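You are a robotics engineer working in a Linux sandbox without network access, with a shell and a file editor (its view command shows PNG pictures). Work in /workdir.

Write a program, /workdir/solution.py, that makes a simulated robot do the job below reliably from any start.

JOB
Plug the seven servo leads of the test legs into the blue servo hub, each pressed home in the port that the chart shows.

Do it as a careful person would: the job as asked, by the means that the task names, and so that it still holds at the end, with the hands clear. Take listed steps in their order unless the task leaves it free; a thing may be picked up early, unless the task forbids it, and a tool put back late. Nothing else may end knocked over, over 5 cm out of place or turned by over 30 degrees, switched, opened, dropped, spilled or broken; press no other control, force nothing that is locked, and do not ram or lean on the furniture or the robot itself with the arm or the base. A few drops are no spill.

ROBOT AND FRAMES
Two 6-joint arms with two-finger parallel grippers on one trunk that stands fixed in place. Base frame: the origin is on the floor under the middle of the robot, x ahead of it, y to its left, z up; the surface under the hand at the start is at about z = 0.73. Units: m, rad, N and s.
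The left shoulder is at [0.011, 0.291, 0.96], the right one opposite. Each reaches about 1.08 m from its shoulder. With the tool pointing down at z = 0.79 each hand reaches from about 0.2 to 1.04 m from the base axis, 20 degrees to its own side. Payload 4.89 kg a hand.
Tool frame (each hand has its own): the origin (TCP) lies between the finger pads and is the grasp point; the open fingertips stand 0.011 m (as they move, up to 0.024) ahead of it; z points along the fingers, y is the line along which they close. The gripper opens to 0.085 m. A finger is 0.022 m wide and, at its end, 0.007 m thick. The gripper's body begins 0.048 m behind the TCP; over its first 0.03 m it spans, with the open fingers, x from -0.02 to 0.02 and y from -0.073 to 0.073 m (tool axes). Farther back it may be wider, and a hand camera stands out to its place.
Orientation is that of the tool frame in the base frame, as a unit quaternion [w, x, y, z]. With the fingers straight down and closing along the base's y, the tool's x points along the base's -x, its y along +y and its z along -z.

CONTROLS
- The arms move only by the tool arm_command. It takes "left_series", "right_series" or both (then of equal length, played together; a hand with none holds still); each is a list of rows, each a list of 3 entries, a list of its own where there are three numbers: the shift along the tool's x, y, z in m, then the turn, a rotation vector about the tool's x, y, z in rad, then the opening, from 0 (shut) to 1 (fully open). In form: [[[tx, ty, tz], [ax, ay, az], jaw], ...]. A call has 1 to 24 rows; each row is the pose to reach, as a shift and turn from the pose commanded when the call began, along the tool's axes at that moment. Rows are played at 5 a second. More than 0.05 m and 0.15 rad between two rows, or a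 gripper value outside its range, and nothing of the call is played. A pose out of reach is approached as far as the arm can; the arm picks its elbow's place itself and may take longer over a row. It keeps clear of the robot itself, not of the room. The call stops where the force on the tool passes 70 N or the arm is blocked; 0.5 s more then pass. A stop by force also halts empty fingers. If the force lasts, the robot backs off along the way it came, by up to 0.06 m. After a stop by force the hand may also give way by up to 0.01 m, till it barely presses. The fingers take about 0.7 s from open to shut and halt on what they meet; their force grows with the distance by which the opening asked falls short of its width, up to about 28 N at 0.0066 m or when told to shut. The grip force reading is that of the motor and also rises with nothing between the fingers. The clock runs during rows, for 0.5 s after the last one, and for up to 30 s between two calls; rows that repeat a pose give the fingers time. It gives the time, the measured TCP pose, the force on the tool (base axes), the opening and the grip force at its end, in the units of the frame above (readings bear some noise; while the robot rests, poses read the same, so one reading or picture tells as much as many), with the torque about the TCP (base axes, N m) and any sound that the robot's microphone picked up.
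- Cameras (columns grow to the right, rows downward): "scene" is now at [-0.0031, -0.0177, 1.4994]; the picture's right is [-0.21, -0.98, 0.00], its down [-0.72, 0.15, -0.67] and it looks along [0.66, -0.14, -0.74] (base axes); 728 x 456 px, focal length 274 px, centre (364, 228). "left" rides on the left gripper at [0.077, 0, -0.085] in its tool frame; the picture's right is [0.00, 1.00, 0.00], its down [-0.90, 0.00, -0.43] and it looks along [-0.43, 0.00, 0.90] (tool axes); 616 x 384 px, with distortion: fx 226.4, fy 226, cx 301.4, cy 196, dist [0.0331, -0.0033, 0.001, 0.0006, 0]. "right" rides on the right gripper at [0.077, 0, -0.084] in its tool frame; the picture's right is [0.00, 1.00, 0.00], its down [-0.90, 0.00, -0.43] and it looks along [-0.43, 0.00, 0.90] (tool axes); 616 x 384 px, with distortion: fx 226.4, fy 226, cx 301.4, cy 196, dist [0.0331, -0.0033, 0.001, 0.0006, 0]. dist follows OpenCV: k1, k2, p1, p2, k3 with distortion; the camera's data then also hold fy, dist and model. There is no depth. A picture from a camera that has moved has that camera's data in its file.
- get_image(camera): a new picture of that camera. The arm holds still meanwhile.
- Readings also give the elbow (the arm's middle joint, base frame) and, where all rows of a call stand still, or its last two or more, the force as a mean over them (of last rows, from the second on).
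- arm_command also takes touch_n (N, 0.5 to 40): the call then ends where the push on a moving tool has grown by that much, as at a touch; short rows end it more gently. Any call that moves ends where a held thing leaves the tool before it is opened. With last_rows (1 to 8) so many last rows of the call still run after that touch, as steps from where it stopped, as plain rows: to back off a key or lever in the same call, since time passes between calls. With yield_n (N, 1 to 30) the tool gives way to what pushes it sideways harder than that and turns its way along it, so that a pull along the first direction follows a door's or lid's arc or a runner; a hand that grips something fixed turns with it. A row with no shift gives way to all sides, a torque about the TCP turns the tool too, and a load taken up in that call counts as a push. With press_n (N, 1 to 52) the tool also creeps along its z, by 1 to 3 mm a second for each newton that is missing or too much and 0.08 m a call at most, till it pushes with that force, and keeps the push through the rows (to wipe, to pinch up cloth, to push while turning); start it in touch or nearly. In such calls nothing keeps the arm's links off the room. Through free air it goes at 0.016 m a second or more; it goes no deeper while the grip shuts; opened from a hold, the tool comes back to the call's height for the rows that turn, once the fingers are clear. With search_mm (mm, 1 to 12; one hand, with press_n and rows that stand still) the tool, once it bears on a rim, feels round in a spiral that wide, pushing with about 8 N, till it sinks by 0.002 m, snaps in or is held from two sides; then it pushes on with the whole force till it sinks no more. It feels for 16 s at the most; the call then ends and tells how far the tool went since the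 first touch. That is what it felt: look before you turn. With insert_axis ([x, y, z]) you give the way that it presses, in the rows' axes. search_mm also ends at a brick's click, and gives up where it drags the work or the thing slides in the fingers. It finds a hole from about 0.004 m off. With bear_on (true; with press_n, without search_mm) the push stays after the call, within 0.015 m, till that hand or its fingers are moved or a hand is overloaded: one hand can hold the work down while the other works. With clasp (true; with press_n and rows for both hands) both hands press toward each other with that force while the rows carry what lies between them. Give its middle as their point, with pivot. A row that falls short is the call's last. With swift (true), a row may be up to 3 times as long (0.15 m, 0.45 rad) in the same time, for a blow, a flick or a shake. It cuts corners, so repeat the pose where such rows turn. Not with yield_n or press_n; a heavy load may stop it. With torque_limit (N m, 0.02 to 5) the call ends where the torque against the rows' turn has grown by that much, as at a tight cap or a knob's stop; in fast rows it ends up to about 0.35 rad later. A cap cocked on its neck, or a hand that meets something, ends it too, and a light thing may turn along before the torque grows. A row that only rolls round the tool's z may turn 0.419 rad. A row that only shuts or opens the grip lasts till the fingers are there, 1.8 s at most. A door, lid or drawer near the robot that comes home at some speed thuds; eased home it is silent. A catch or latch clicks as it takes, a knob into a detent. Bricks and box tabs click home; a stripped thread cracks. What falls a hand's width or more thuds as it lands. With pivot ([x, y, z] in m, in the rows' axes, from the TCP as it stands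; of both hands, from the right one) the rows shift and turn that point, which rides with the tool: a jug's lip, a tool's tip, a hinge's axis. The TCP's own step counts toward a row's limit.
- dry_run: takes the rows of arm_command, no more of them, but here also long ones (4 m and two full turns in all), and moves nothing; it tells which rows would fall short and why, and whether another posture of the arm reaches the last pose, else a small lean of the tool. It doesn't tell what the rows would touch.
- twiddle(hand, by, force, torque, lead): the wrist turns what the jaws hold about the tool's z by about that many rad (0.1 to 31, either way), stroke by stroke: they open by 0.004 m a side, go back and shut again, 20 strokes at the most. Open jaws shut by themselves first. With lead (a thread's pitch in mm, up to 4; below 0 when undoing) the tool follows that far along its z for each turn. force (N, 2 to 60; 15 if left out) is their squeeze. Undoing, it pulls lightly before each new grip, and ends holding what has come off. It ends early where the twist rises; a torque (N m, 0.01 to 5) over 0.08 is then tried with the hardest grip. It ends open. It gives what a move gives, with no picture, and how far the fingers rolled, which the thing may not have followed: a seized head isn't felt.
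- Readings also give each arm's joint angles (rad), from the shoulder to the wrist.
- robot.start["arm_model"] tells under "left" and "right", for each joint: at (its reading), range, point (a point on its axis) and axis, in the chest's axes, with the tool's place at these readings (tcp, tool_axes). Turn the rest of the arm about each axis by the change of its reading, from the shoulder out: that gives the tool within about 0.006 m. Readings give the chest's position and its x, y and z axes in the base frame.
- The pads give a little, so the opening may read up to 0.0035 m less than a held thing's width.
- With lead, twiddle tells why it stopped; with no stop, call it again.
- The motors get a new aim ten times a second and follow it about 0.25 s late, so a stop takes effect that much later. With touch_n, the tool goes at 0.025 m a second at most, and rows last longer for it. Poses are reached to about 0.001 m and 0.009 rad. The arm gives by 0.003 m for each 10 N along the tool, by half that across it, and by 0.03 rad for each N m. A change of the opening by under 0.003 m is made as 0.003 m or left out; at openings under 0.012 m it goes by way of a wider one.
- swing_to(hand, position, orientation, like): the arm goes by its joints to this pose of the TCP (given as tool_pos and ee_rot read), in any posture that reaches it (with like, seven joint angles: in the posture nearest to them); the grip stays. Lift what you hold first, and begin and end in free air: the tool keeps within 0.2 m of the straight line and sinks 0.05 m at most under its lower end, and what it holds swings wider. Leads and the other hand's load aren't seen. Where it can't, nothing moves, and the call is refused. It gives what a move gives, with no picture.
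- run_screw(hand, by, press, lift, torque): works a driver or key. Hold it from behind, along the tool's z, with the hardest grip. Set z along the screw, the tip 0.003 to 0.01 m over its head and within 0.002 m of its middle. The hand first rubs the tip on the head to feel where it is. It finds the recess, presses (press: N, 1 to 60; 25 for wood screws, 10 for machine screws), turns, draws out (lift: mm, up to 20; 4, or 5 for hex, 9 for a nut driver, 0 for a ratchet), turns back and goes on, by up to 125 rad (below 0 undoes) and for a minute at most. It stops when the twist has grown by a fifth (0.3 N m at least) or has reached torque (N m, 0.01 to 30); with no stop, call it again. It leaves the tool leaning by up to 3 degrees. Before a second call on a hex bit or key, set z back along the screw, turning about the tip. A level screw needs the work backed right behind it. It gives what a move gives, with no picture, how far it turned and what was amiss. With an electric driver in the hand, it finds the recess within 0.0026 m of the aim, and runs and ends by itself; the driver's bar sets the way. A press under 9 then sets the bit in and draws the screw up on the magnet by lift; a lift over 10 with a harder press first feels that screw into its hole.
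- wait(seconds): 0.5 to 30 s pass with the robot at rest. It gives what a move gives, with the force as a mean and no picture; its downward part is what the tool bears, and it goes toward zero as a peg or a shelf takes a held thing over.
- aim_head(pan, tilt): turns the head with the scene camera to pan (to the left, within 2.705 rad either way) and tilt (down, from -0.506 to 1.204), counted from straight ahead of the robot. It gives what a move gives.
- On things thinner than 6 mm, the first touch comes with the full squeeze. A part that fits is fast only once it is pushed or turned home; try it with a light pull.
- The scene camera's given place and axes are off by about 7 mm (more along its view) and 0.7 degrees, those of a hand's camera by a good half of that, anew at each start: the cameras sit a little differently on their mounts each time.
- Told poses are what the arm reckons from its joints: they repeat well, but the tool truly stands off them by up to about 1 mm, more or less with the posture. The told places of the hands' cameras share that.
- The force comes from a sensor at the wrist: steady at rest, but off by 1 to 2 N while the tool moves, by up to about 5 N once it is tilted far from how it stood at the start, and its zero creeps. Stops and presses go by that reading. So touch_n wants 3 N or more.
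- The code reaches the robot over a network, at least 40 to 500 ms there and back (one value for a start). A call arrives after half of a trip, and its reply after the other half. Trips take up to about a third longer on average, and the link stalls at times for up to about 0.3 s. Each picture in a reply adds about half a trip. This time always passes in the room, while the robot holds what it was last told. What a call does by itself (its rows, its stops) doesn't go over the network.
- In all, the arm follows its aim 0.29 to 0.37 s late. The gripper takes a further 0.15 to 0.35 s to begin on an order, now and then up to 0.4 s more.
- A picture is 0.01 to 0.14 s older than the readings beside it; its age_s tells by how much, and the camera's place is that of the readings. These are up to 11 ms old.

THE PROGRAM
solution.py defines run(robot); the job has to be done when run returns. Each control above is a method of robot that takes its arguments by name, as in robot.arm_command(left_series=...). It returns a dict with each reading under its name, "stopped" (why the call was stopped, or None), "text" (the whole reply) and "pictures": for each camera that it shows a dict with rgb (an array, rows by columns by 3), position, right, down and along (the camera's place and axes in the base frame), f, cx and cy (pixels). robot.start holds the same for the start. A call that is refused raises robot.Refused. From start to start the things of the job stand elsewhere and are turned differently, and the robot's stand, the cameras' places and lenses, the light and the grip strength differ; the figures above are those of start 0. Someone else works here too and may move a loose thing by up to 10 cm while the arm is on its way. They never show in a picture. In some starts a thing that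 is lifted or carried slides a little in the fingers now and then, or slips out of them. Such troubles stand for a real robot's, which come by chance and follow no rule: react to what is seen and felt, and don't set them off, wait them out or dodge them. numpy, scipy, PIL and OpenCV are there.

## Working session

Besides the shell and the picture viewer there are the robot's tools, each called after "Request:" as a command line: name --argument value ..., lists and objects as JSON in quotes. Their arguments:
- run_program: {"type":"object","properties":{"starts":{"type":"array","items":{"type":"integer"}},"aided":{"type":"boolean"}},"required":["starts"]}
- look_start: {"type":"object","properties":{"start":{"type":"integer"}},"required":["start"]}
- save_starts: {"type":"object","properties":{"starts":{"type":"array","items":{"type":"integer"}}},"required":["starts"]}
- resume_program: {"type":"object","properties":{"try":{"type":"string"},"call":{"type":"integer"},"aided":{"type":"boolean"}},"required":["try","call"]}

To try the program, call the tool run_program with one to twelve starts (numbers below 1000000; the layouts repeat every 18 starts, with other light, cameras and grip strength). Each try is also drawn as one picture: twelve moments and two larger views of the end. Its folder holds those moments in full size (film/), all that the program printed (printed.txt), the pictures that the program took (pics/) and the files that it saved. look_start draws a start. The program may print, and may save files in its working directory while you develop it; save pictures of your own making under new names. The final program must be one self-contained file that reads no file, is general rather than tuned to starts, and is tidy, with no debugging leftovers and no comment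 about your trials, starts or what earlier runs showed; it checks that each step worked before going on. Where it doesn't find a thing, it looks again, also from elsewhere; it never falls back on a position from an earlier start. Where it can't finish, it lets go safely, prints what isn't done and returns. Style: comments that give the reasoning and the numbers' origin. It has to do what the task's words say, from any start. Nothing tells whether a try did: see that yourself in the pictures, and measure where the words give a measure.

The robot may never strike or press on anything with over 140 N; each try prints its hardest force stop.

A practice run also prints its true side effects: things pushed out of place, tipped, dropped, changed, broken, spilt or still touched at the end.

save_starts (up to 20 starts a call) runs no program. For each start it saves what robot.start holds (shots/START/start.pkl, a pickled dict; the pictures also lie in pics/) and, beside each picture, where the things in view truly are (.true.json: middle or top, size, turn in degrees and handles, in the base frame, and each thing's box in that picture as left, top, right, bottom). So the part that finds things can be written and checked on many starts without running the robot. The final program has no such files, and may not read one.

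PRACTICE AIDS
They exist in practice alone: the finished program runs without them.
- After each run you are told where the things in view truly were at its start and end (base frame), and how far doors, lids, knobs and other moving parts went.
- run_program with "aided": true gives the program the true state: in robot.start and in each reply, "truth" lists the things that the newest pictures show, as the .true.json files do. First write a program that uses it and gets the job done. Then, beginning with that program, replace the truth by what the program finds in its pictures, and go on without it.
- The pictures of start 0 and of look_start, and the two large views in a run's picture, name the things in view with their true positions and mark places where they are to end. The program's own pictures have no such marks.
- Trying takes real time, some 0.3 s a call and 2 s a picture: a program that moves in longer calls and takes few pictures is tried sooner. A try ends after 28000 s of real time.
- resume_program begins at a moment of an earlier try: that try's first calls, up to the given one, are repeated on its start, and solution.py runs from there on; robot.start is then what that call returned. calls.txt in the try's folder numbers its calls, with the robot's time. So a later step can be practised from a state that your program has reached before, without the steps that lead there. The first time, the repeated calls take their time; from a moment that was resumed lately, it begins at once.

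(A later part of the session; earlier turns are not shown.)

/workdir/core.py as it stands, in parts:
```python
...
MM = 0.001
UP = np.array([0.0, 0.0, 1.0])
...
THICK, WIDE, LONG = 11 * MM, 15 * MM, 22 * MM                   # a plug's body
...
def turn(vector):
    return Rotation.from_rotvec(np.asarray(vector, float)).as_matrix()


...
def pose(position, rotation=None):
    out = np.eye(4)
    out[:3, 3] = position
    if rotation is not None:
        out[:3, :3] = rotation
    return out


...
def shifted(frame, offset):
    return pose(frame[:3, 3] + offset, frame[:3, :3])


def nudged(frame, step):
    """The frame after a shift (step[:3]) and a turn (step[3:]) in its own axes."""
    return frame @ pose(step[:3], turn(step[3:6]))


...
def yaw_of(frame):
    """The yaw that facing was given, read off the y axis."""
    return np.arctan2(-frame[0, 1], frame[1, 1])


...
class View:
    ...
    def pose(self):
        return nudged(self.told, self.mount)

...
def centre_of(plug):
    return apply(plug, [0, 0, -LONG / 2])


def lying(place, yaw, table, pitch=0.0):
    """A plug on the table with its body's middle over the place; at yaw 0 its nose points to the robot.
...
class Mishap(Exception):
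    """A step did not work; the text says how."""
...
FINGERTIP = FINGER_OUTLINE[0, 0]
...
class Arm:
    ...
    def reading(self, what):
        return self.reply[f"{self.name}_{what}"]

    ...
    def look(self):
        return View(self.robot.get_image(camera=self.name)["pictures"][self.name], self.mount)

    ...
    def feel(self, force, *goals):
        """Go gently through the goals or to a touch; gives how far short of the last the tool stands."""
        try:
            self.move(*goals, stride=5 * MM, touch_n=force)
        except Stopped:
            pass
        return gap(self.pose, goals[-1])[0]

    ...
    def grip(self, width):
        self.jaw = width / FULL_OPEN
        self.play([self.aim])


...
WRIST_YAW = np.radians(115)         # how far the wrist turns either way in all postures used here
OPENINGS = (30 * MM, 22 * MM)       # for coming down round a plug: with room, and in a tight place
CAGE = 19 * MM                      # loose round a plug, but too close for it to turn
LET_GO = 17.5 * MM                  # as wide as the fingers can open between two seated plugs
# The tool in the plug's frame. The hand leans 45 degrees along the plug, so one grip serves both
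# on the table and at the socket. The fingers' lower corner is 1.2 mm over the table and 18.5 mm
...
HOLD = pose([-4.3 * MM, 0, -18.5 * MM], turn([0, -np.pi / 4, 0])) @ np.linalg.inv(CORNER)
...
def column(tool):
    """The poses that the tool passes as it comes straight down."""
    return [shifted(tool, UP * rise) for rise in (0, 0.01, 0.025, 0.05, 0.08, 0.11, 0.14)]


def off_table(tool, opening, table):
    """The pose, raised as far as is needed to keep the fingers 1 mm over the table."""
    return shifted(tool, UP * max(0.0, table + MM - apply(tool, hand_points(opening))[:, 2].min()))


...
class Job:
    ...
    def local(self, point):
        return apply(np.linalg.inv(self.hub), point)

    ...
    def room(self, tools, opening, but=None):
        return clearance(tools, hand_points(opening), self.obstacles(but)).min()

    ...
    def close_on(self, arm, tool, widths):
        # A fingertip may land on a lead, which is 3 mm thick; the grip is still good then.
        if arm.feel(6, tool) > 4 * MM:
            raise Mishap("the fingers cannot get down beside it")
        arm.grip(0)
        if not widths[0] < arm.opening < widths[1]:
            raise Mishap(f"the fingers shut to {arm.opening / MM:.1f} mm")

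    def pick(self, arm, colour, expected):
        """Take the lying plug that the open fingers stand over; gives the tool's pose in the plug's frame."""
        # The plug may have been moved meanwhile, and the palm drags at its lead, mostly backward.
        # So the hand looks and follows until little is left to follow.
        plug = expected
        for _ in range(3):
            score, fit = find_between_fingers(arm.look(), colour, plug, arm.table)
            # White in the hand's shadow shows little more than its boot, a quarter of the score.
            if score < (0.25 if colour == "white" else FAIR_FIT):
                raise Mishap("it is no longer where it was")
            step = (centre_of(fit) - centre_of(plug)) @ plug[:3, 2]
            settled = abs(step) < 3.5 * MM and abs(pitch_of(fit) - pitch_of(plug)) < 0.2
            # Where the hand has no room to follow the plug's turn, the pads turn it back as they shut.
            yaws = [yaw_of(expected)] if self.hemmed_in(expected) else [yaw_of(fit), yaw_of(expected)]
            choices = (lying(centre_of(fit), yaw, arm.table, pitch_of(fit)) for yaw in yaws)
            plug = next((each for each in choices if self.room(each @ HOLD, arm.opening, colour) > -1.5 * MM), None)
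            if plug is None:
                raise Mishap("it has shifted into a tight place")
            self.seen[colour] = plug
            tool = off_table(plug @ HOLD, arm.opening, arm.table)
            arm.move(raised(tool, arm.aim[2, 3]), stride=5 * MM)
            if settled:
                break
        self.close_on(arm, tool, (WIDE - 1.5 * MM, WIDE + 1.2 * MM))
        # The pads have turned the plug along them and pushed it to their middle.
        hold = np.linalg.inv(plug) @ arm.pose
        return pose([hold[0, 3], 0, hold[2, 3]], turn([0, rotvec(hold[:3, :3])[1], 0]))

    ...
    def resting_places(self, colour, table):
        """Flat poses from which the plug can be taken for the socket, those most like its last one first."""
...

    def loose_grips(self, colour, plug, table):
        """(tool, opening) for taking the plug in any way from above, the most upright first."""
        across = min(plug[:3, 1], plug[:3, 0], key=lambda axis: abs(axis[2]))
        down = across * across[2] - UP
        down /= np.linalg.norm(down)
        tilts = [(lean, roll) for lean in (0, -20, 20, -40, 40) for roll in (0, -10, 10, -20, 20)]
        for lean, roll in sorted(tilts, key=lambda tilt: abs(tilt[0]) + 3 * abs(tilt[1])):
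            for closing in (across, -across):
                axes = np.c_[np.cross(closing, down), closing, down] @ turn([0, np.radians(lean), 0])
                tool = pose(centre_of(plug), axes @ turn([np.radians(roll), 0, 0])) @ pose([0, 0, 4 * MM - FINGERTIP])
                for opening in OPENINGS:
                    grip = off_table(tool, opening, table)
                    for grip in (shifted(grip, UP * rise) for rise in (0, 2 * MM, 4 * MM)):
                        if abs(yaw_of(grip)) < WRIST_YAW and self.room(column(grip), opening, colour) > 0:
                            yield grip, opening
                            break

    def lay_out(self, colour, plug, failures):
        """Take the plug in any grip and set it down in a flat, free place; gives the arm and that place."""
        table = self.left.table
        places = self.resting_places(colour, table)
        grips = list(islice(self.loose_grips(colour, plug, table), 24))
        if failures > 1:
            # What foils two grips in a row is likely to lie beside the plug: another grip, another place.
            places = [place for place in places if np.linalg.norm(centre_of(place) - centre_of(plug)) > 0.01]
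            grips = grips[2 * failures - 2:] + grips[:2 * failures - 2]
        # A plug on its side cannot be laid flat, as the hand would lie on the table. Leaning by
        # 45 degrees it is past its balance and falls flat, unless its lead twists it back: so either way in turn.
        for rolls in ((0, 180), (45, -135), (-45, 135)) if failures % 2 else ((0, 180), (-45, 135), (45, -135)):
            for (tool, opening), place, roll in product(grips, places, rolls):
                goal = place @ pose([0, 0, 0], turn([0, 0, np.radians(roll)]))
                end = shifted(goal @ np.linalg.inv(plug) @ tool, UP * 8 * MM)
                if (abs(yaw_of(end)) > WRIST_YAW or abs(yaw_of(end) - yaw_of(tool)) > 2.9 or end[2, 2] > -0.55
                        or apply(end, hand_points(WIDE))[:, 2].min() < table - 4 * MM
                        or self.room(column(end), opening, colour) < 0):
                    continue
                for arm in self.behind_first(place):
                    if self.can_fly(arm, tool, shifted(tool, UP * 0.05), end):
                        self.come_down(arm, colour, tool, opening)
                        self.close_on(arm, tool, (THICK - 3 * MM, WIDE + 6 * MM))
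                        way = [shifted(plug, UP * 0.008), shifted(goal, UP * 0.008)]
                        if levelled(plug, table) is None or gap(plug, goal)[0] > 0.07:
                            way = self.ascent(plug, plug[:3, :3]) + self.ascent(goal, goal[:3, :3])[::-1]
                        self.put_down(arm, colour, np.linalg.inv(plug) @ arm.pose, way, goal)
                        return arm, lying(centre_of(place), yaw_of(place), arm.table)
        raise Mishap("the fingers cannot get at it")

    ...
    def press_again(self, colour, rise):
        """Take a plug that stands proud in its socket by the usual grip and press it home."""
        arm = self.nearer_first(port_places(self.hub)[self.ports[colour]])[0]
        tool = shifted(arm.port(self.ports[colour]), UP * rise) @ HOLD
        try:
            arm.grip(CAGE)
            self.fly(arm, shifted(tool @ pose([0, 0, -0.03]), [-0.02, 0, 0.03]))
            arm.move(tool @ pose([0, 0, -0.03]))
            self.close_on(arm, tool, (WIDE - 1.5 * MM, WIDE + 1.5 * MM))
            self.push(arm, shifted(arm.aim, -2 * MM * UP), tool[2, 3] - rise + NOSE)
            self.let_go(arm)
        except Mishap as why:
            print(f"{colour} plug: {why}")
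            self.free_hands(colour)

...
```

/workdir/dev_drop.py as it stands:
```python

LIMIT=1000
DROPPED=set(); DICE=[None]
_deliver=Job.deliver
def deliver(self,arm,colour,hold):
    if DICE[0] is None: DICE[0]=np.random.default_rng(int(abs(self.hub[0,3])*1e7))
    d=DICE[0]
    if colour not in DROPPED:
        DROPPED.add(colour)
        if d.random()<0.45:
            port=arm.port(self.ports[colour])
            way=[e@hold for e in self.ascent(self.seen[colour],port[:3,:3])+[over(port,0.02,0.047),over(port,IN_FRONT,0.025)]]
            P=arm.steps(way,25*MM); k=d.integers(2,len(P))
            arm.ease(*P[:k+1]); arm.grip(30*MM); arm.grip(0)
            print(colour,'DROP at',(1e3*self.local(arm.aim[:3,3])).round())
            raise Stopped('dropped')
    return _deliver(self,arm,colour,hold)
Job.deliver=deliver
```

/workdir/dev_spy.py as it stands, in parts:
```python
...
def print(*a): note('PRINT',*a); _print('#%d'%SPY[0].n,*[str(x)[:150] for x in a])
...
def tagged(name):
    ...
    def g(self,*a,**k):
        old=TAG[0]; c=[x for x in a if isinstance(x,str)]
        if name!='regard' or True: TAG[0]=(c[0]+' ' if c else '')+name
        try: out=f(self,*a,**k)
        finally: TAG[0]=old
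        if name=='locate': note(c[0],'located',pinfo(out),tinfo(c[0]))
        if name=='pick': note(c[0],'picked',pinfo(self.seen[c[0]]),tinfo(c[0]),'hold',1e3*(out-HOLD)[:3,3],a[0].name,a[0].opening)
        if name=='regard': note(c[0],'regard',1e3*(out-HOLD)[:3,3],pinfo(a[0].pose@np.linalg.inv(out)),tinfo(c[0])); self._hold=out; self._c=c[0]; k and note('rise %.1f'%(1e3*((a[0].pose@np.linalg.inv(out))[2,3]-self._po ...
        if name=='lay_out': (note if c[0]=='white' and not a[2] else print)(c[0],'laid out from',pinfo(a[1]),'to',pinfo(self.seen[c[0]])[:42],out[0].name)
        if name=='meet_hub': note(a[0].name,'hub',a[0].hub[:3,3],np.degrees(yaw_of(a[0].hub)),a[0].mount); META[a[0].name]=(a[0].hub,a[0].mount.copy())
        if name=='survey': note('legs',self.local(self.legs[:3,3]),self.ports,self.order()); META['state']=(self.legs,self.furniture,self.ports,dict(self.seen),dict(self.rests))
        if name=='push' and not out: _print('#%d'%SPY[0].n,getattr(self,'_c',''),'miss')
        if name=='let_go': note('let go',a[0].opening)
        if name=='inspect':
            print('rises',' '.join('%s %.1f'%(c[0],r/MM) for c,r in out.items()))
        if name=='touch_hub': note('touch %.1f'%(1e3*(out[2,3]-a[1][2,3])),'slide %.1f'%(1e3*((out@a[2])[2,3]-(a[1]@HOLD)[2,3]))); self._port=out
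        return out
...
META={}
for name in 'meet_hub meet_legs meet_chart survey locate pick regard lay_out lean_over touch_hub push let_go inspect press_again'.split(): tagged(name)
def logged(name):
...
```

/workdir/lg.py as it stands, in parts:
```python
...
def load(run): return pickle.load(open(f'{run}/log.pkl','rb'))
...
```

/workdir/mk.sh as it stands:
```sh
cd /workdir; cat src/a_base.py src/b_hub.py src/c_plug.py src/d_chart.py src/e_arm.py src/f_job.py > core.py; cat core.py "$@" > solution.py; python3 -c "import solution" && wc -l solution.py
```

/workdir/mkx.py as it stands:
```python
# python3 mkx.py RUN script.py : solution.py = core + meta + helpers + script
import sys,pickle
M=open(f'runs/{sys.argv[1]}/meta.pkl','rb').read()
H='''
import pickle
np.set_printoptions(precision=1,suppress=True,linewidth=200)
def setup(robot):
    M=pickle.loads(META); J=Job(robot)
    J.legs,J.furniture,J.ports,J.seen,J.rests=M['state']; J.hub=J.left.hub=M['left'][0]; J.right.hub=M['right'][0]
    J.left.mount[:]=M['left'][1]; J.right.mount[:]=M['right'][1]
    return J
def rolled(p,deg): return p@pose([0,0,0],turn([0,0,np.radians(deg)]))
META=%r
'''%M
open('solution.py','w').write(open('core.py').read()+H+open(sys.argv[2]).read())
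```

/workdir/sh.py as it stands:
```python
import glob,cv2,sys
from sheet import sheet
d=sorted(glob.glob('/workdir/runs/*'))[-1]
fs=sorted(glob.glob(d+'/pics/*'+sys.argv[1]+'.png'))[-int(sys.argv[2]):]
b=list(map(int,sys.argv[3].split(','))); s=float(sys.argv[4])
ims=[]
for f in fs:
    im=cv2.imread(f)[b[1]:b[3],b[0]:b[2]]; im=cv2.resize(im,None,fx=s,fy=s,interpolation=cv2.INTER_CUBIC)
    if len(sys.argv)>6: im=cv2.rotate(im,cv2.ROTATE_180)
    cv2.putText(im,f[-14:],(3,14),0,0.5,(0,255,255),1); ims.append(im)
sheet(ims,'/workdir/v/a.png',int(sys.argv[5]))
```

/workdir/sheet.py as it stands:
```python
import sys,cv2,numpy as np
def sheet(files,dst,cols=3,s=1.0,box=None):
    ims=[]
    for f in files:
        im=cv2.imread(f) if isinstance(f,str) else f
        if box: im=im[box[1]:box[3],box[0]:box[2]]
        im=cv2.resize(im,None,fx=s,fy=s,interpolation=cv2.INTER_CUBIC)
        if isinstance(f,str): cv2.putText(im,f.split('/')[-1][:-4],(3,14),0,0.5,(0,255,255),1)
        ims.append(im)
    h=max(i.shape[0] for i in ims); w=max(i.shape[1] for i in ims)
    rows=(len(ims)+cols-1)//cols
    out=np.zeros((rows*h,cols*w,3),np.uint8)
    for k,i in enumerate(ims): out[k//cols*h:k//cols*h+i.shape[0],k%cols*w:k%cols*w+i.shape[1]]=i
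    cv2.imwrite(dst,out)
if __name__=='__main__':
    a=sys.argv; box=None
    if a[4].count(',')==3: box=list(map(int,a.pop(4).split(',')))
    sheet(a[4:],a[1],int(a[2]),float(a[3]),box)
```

View /workdir/v/a.png

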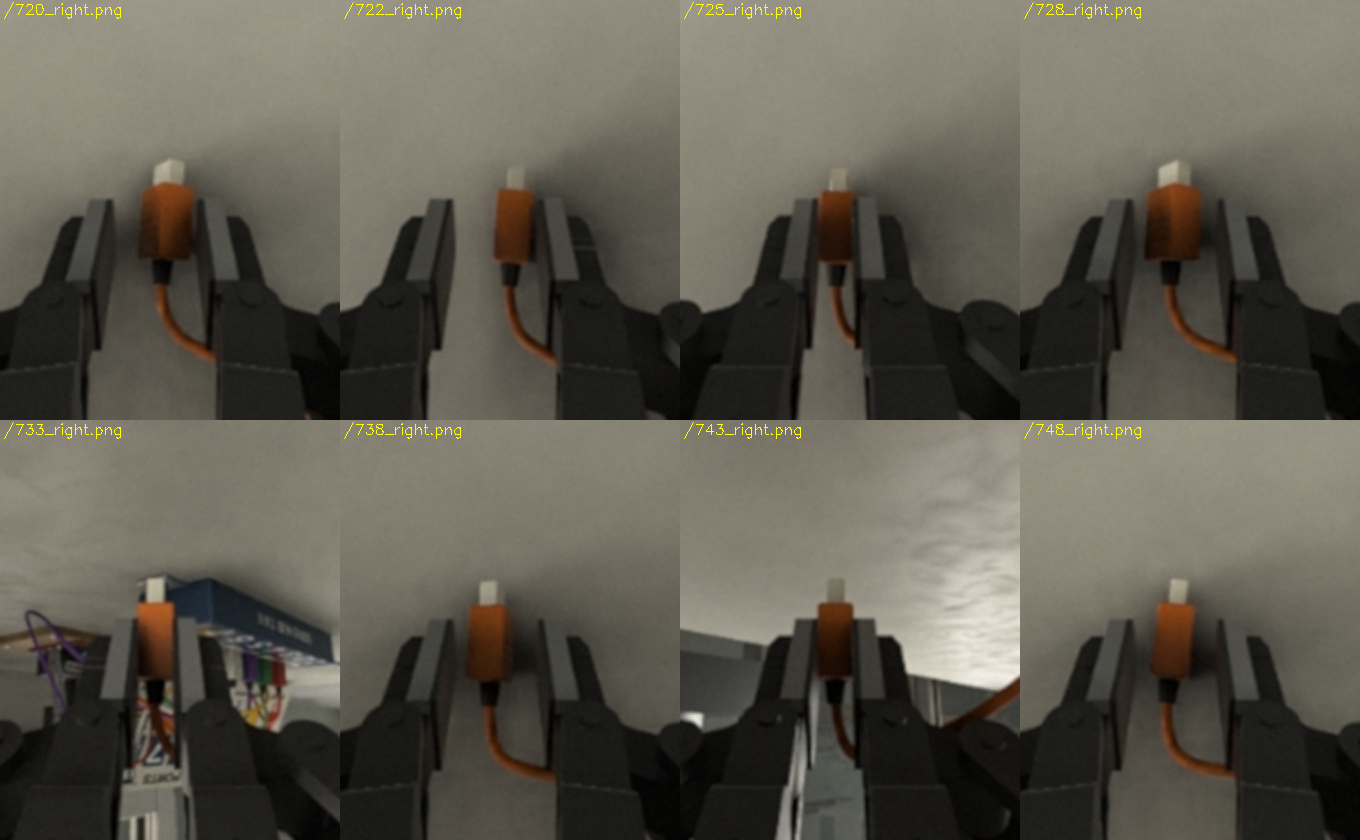

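```bash
cd /workdir && cat > x6.py <<'E'
def run(robot):
    J=setup(robot); arm=J.right if J.right.opening<0.02 and J.right.pose[2,3]<0.8 else J.left; arm.jaw=0
    plug=arm.pose@np.linalg.inv(HOLD); print(arm.name,1e3*J.local(plug[:3,3]),np.degrees(yaw_of(plug)))
    W=24*MM
    axis=shifted(plug,UP*4*MM)
    tools=[off_table(rolled(axis,d)@HOLD,W,arm.table-MM) for d in SIGNS]
    print(J.room(tools,W,'none'))
    for k in range(6):
        arm.grip(W); s=arm.feel(6,axis@HOLD,tools[0]); arm.look(); arm.grip(0)
        print(k,'short %.1f opening %.1f'%(1e3*s,1e3*arm.opening)); arm.look()
        if abs(arm.opening-WIDE)<1.5*MM:
            print('touch %.1f'%(1e3*arm.feel(5,axis@HOLD,plug@HOLD)),arm.force); arm.look()
            arm.grip(WIDE-1.5*MM); print('light',1e3*arm.opening,arm.reading('gripper_force'))
            print('touch %.1f'%(1e3*arm.feel(15,plug@HOLD)),arm.force); arm.grip(0); print(1e3*arm.opening,arm.force); arm.look()
            break
        if arm.opening>WIDE: print('wind',1e3*arm.feel(10,axis@HOLD,tools[1]))
        else: tools.reverse()
SIGNS=(-30,30)
E
python3 mkx.py 026_start47 x6.py
```

```text
(no output)
```

Request:
resume_program --try "026_start47" --call 316

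```text
start 47: the program ran to its end; ended at 568 s after 16 calls; force stops 0; side effects: wr right ankle plug is still touched; picture: runs/029_start47/film.png
truly, at the start (base frame, m): red lead middle [0.686, 0.121, 0.758]; red plug middle [0.557, 0.225, 0.735], turned 86.0 degrees; yellow lead middle [0.621, 0.106, 0.749]; yellow plug middle [0.499, 0.219, 0.735], turned 92.0 degrees; blue lead middle [0.612, 0.068, 0.738]; blue plug middle [0.485, 0.152, 0.735], turned 91.0 degrees; white lead middle [0.668, -0.085, 0.781]; white plug middle [0.631, -0.048, 0.735], turned -3.0 degrees; green lead middle [0.625, -0.157, 0.735]; green plug middle [0.497, -0.188, 0.735], turned 94.0 degrees; orange lead middle [0.674, -0.195, 0.747]; orange plug middle [0.565, -0.252, 0.735], turned 90.0 degrees; purple lead middle [0.679, -0.233, 0.759]; purple plug middle [0.552, -0.37, 0.735], turned 93.0 degrees; port chart middle [0.846, 0.291, 0.815], turned -86.0 degrees; mini servo middle [0.642, -0.51, 0.749], turned -82.0 degrees
truly, at the end (base frame, m): red lead middle [0.655, 0.05, 0.78]; red plug middle [0.556, 0.006, 0.771], turned 90.0 degrees; yellow lead middle [0.613, -0.029, 0.775]; yellow plug middle [0.556, -0.106, 0.77], turned 90.0 degrees; blue lead middle [0.616, 0.068, 0.738]; blue plug middle [0.502, 0.152, 0.735], turned 104.0 degrees; white lead middle [0.629, -0.078, 0.812]; white plug middle [0.556, -0.077, 0.771], turned 89.0 degrees; green lead middle [0.618, -0.087, 0.776]; green plug middle [0.556, -0.023, 0.771], turned 90.0 degrees; orange lead middle [0.64, -0.157, 0.77]; orange plug middle [0.556, -0.135, 0.771], turned 91.0 degrees; purple lead middle [0.64, -0.127, 0.784]; purple plug middle [0.556, -0.05, 0.77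], turned 90.0 degrees; mini servo middle [0.526, -0.51, 0.749], turned -99.0 degrees; mini servo middle [0.584, -0.51, 0.749], turned -78.0 degrees
left [-69.1 199.7 -24.7] 13.724504486135737
0.002718919372714906
0 short 0.4 opening 11.5
1 short 0.4 opening 15.5
touch 5.0 [-1.6  0.7 -0.6]
light 15.100000000000001 5.8
touch 1.7 [-0.5  0.2  3.8]
15.100000000000001 [-1.   0.4  2.1]
```

```bash
cd /workdir && python3 sh.py left 14 240,140,370,290 1.6 8; cp v/a.png v/b.png; sed -i 's/SIGNS=(-30,30)/SIGNS=(30,-30)/' x6.py; python3 mkx.py 025_start23 x6.py
```

```text
(no output)
```

Request:
resume_program --try "025_start23" --call 657 --aided true

```text
start 23: the program ran to its end; ended at 1350 s after 16 calls; force stops 0; side effects: wr left knee plug is still touched; picture: runs/030_start23/film.png
truly, at the start (base frame, m): red lead middle [0.711, 0.178, 0.759]; red plug middle [0.567, 0.301, 0.735], turned 87.0 degrees; yellow lead middle [0.716, 0.154, 0.747]; yellow plug middle [0.611, 0.239, 0.735], turned 91.0 degrees; blue lead middle [0.665, 0.121, 0.738]; blue plug middle [0.542, 0.211, 0.735], turned 89.0 degrees; white lead middle [0.707, -0.001, 0.779]; white plug middle [0.66, 0.062, 0.735], turned 7.0 degrees; green lead middle [0.659, -0.115, 0.738]; green plug middle [0.531, -0.198, 0.736], turned 94.0 degrees; orange lead middle [0.671, -0.152, 0.748]; orange plug middle [0.54, -0.256, 0.735], turned 93.0 degrees; purple lead middle [0.696, -0.179, 0.759]; purple plug middle [0.552, -0.314, 0.735], turned 98.0 degrees; mini servo middle [0.576, -0.46, 0.749], turned -99.0 degrees; mini servo middle [0.634, -0.46, 0.749], turned -78.0 degrees
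truly, at the end (base frame, m): red lead middle [0.713, 0.098, 0.782]; red plug middle [0.606, 0.056, 0.77], turned 90.0 degrees; yellow lead middle [0.655, 0.033, 0.778]; yellow plug middle [0.607, -0.056, 0.771], turned 90.0 degrees; blue lead middle [0.658, 0.109, 0.742]; blue plug middle [0.54, 0.191, 0.739], turned -90.0 degrees; white lead middle [0.681, -0.026, 0.812]; white plug middle [0.606, -0.027, 0.771], turned 91.0 degrees; green lead middle [0.675, -0.018, 0.787]; green plug middle [0.607, 0.027, 0.771], turned 90.0 degrees; orange lead middle [0.66, -0.146, 0.748]; orange plug middle [0.53, -0.231, 0.735], turned 52.0 degrees; purple lead middle [0.697, -0.075, 0.785]; purple plug middle [0.606, 0.0, 0.77], turned 90.0 degrees; mini servo middle [0.576, -0.46, 0.749], turned -99.0 degrees; mini servo middle [0.634, -0.46, 0.749], turned -78.0 degrees
right [ -85.4 -225.5  -25.1] -37.60286247479855
-0.004554813303236172
0 short 0.3 opening 11.3
1 short 0.7 opening 15.6
touch 10.6 [-0.7 -0.9  0.6]
light 15.6 6.4
touch 2.2 [-0.6 -1.2  7.7]
14.8 [-0.3 -0.5  8.4]
```

Request:
resume_program --try "025_start23" --call 404 --aided true

```text
start 23: the program ran to its end; ended at 815 s after 30 calls; force stops 0; side effects: wr right ankle plug is still touched; picture: runs/031_start23/film.png
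truly, at the start (base frame, m): red lead middle [0.711, 0.178, 0.759]; red plug middle [0.567, 0.301, 0.735], turned 87.0 degrees; yellow lead middle [0.716, 0.154, 0.747]; yellow plug middle [0.611, 0.239, 0.735], turned 91.0 degrees; blue lead middle [0.665, 0.121, 0.738]; blue plug middle [0.542, 0.211, 0.735], turned 89.0 degrees; white lead middle [0.707, -0.001, 0.779]; white plug middle [0.66, 0.062, 0.735], turned 7.0 degrees; green lead middle [0.659, -0.115, 0.738]; green plug middle [0.531, -0.198, 0.736], turned 94.0 degrees; orange lead middle [0.671, -0.152, 0.748]; orange plug middle [0.54, -0.256, 0.735], turned 93.0 degrees; purple lead middle [0.696, -0.179, 0.759]; purple plug middle [0.552, -0.314, 0.735], turned 98.0 degrees; mini servo middle [0.576, -0.46, 0.749], turned -99.0 degrees; mini servo middle [0.634, -0.46, 0.749], turned -78.0 degrees
truly, at the end (base frame, m): red lead middle [0.713, 0.098, 0.782]; red plug middle [0.606, 0.056, 0.77], turned 90.0 degrees; yellow lead middle [0.655, 0.033, 0.778]; yellow plug middle [0.607, -0.056, 0.771], turned 90.0 degrees; blue lead middle [0.649, 0.095, 0.746]; blue plug middle [0.538, 0.108, 0.737], turned 17.0 degrees; white lead middle [0.682, -0.026, 0.812]; white plug middle [0.606, -0.027, 0.771], turned 91.0 degrees; green lead middle [0.676, -0.019, 0.787]; green plug middle [0.607, 0.027, 0.771], turned 90.0 degrees; orange lead middle [0.654, -0.14, 0.749]; orange plug middle [0.53, -0.231, 0.739], turned 48.0 degrees; purple lead middle [0.697, -0.075, 0.785]; purple plug middle [0.606, 0.0, 0.77], turned 90.0 degrees; mini servo middle [0.576, -0.46, 0.749], turned -99.0 degrees; mini servo middle [0.57, -0.535, 0.749], turned -84.0 degrees
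left [-70.3  89.4 -24.3] 106.44719542433467
0.004797355268925604
0 short 1.0 opening 0.0
1 short 14.2 opening 0.0
2 short 9.4 opening 0.0
3 short 12.2 opening 0.0
4 short 11.3 opening 0.0
5 short 10.8 opening 0.0
```

```bash
cd /workdir && python3 - <<'E'
import glob,cv2
from sheet import sheet
ims=[]
for f in sorted(glob.glob('runs/031_start23/pics/*left.png'))[-13:-8]+sorted(glob.glob('runs/030_start23/pics/*right.png'))[-6:][1:]+sorted(glob.glob('runs/029_start47/pics/*left.png'))[-5:]:
    im=cv2.imread(f)[100:330,190:420]; im=cv2.resize(im,None,fx=1.5,fy=1.5,interpolation=cv2.INTER_CUBIC); cv2.putText(im,f[5:8]+f[-14:],(3,14),0,0.5,(0,255,255),1); ims.append(im)
sheet(ims,'v/a.png',5)
E
```

```text
(no output)
```

View /workdir/v/a.png

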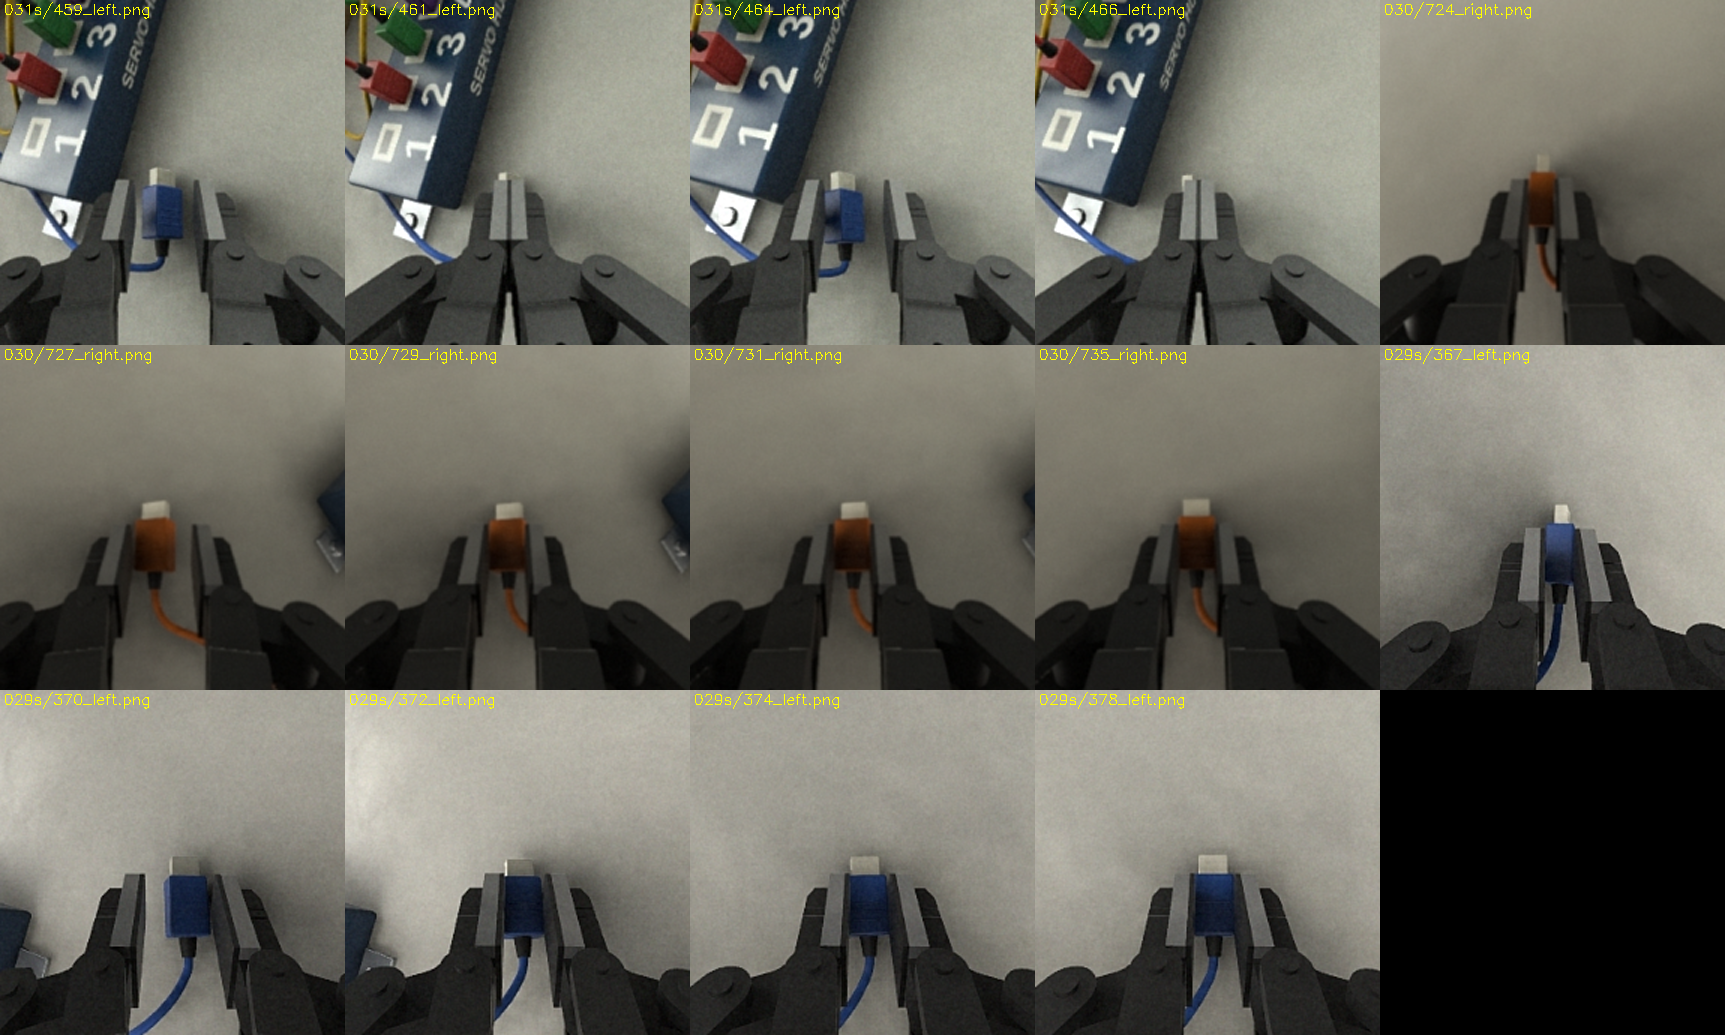

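```bash
cd /workdir && python3 - <<'E'
p='src/f_job.py'; s=open(p).read()
s=s.replace('''CAGE = 19 * MM                      # loose round a plug, but too close for it to turn
''','''CAGE = 19 * MM                      # loose round a plug, but too close for it to turn
SQUARE = (13.5 * MM, 16.2 * MM)     # how the opening reads with the pads flat on a plug's narrow sides
''')
s=s.replace('''        self.close_on(arm, tool, (WIDE - 1.5 * MM, WIDE + 1.2 * MM))
        # The pads have turned''','''        self.close_on(arm, tool, (THICK - 1.5 * MM, CAGE + MM))
        if not SQUARE[0] < arm.opening < SQUARE[1]:
            plug = lying(centre_of(plug), yaw_of(plug), arm.table)
            self.square_up(arm, colour, plug)
        # The pads have turned''')
s=s.replace('''    def pick(self, arm, colour, expected):''','''    def square_up(self, arm, colour, plug):
        """Get the pads onto the narrow sides of a plug that its lead has rolled onto an edge.

        Closing pads make up for 23 degrees, so the hand rolls as much again; farther, the upper finger
        would pass over the plug. On its broad faces they have rolled the wrong way. On its diagonal
        they have not rolled enough, and wind it back for the next try.
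        """
        # On an edge, the plug's middle is 4 mm higher.
        level, *sides = (off_table(nudged(plug, [4 * MM, 0, 0, 0, 0, roll]) @ HOLD, OPENINGS[1], arm.table - 1.5 * MM)
                         for roll in np.radians([0, 23, -23]))
        for _ in range(4 if self.room(sides, OPENINGS[1], colour) > -1.5 * MM else 0):
            arm.grip(OPENINGS[1])
            arm.feel(6, level)
            self.close_on(arm, sides[0], (THICK - 1.5 * MM, CAGE + MM))
            if arm.opening < SQUARE[0]:
                sides.reverse()
            elif arm.opening > SQUARE[1]:
                arm.feel(10, level, sides[1])
            else:
                # Squeezing with 6 N, the pads keep it from rolling and still slide down its sides.
                arm.grip(WIDE - 1.5 * MM)
                arm.feel(15, level, plug @ HOLD)
                return arm.grip(0)
        raise Mishap("it lies on an edge")

    def pick(self, arm, colour, expected):''')
s=s.replace("self.close_on(arm, tool, (WIDE - 1.5 * MM, WIDE + 1.5 * MM))","self.close_on(arm, tool, SQUARE)")
old=s[s.index('    def loose_grips'):s.index('    def lay_out')]
new='''    def loose_grips(self, colour, plug, table):
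        """(tool, opening) for taking the plug in any way from above, the squarest and most upright first."""
        across = min(plug[:3, 1], plug[:3, 0], key=lambda axis: abs(axis[2]))
        down = across * across[2] - UP
        down /= np.linalg.norm(down)
        # Close beside the hub, the fingers only find room aslant or at the plug's ends.
        tilts = product((0, -20, 20, -40, 40), (0, -10, 10, -20, 20), (0, -30, 30, -60, 60, 90))
        for lean, roll, skew in np.radians(sorted(tilts, key=lambda tilt: np.abs(tilt) @ (1, 3, 4))):
            for closing in (across, -across):
                axes = np.c_[np.cross(closing, down), closing, down] @ turn([0, 0, skew]) @ turn([0, lean, 0])
                tool = pose(centre_of(plug), axes @ turn([roll, 0, 0])) @ pose([0, 0, 4 * MM - FINGERTIP])
                # From nose to boot a plug spans 23 mm more than across, and aslant 3 mm more than its share.
                for opening in np.add(OPENINGS, 26 * MM * abs(np.sin(skew))):
                    grip = off_table(tool, opening, table)
                    for grip in (shifted(grip, UP * rise) for rise in (0, 2 * MM, 4 * MM)):
                        if abs(yaw_of(grip)) < WRIST_YAW and self.room(column(grip), opening, colour) > 0:
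                            yield grip, opening
                            break

'''
s=s.replace(old,new)
s=s.replace("self.close_on(arm, tool, (THICK - 3 * MM, WIDE + 6 * MM))","self.close_on(arm, tool, (THICK - 3 * MM, opening - MM))")
open(p,'w').write(s)
E
sh mk.sh dev_spy.py; cat > t35.py <<'E'
import pickle,glob,json,time
from core import *
np.set_printoptions(precision=3,suppress=True,linewidth=200)
class R: pass
class Go(Exception): pass
def job(run):
    M=pickle.load(open(f'runs/{run}/meta.pkl','rb'))
    r=R(); r.start=pickle.load(open('shots/0/start.pkl','rb'))
    J=Job(r); J.legs,J.furniture,J.ports,J.seen,J.rests=M['state']; J.hub=J.left.hub=M['left'][0]; J.right.hub=M['right'][0]
    def can_fly(arm,tool,up,end):
        p=J.seen[J.c]
        print('  tool yaw %.0f z'%np.degrees(yaw_of(tool)),tool[:3,2],'end',1e3*J.local(end[:3,3]),'yaw %.0f'%np.degrees(yaw_of(end)),'skew %.0f'%np.degrees(np.arcsin(abs(tool[:3,1]@p[:3,2])))); raise Go
    J.can_fly=can_fly
    return J
if __name__=='__main__':
  for run,c,home,xy,yaw,pitch in (('025_start19','green',['white'],(0.5053,-0.0854),29,13),('025_start34','white',[],(0.6486,0.0586),13,0)):
    J=job(run); J.home=set(home); J.c=c; p=lying(xy,np.radians(yaw-90),J.left.table,np.radians(pitch)); J.seen[c]=p
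    t=time.time(); G=list(islice(J.loose_grips(c,p,J.left.table),24)); print(run,len(G),time.time()-t,len(J.resting_places(c,J.left.table)))
    for f in range(4):
        t=time.time()
        try: J.lay_out(c,p,f)
        except Go: pass
        except Mishap as w: print(w)
        print('  %.1fs'%(time.time()-t))
E
python3 t35.py
```

```text
1544 solution.py
025_start19 24 1.0401084423065186 92
  tool yaw -18 z [ 0.694 -0.018 -0.72 ] end [ -60.399 -165.971   14.88 ] yaw 39 skew 36
  2.0s
  tool yaw -18 z [ 0.694 -0.018 -0.72 ] end [ -60.399 -165.971   14.88 ] yaw 39 skew 36
  2.0s
  tool yaw -1 z [ 0.  0. -1.] end [ -55.975 -154.393    2.5  ] yaw 58 skew 58
  2.0s
  tool yaw -1 z [ 0.342 -0.006 -0.94 ] end [ -59.45  -160.1      2.774] yaw 58 skew 58
  1.9s
025_start34 14 1.0368053913116455 53
  tool yaw -14 z [-0.373 -0.068 -0.925] end [ 77.083 137.415   9.936] yaw -30 skew 62
  2.0s
  tool yaw -14 z [-0.373 -0.068 -0.925] end [ 77.083 137.415   9.936] yaw -30 skew 62
  1.9s
  tool yaw -17 z [-0.1   -0.327 -0.94 ] end [77.017 63.237 11.09 ] yaw -41 skew 54
  1.9s
  tool yaw -10 z [-0.407 -0.233 -0.883] end [ 78.635 140.324  12.917] yaw -26 skew 61
  2.0s
```

```bash
cd /workdir && sed -i "s/for name in 'meet_hub meet_legs/for name in 'square_up meet_hub meet_legs/; s/        if name=='let_go': note/        if name=='square_up': print(c[0],'squared',a[0].opening)\n        if name=='let_go': note/" dev_spy.py && sh mk.sh dev_spy.py dev_drop.py
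```

```text
1563 solution.py
```

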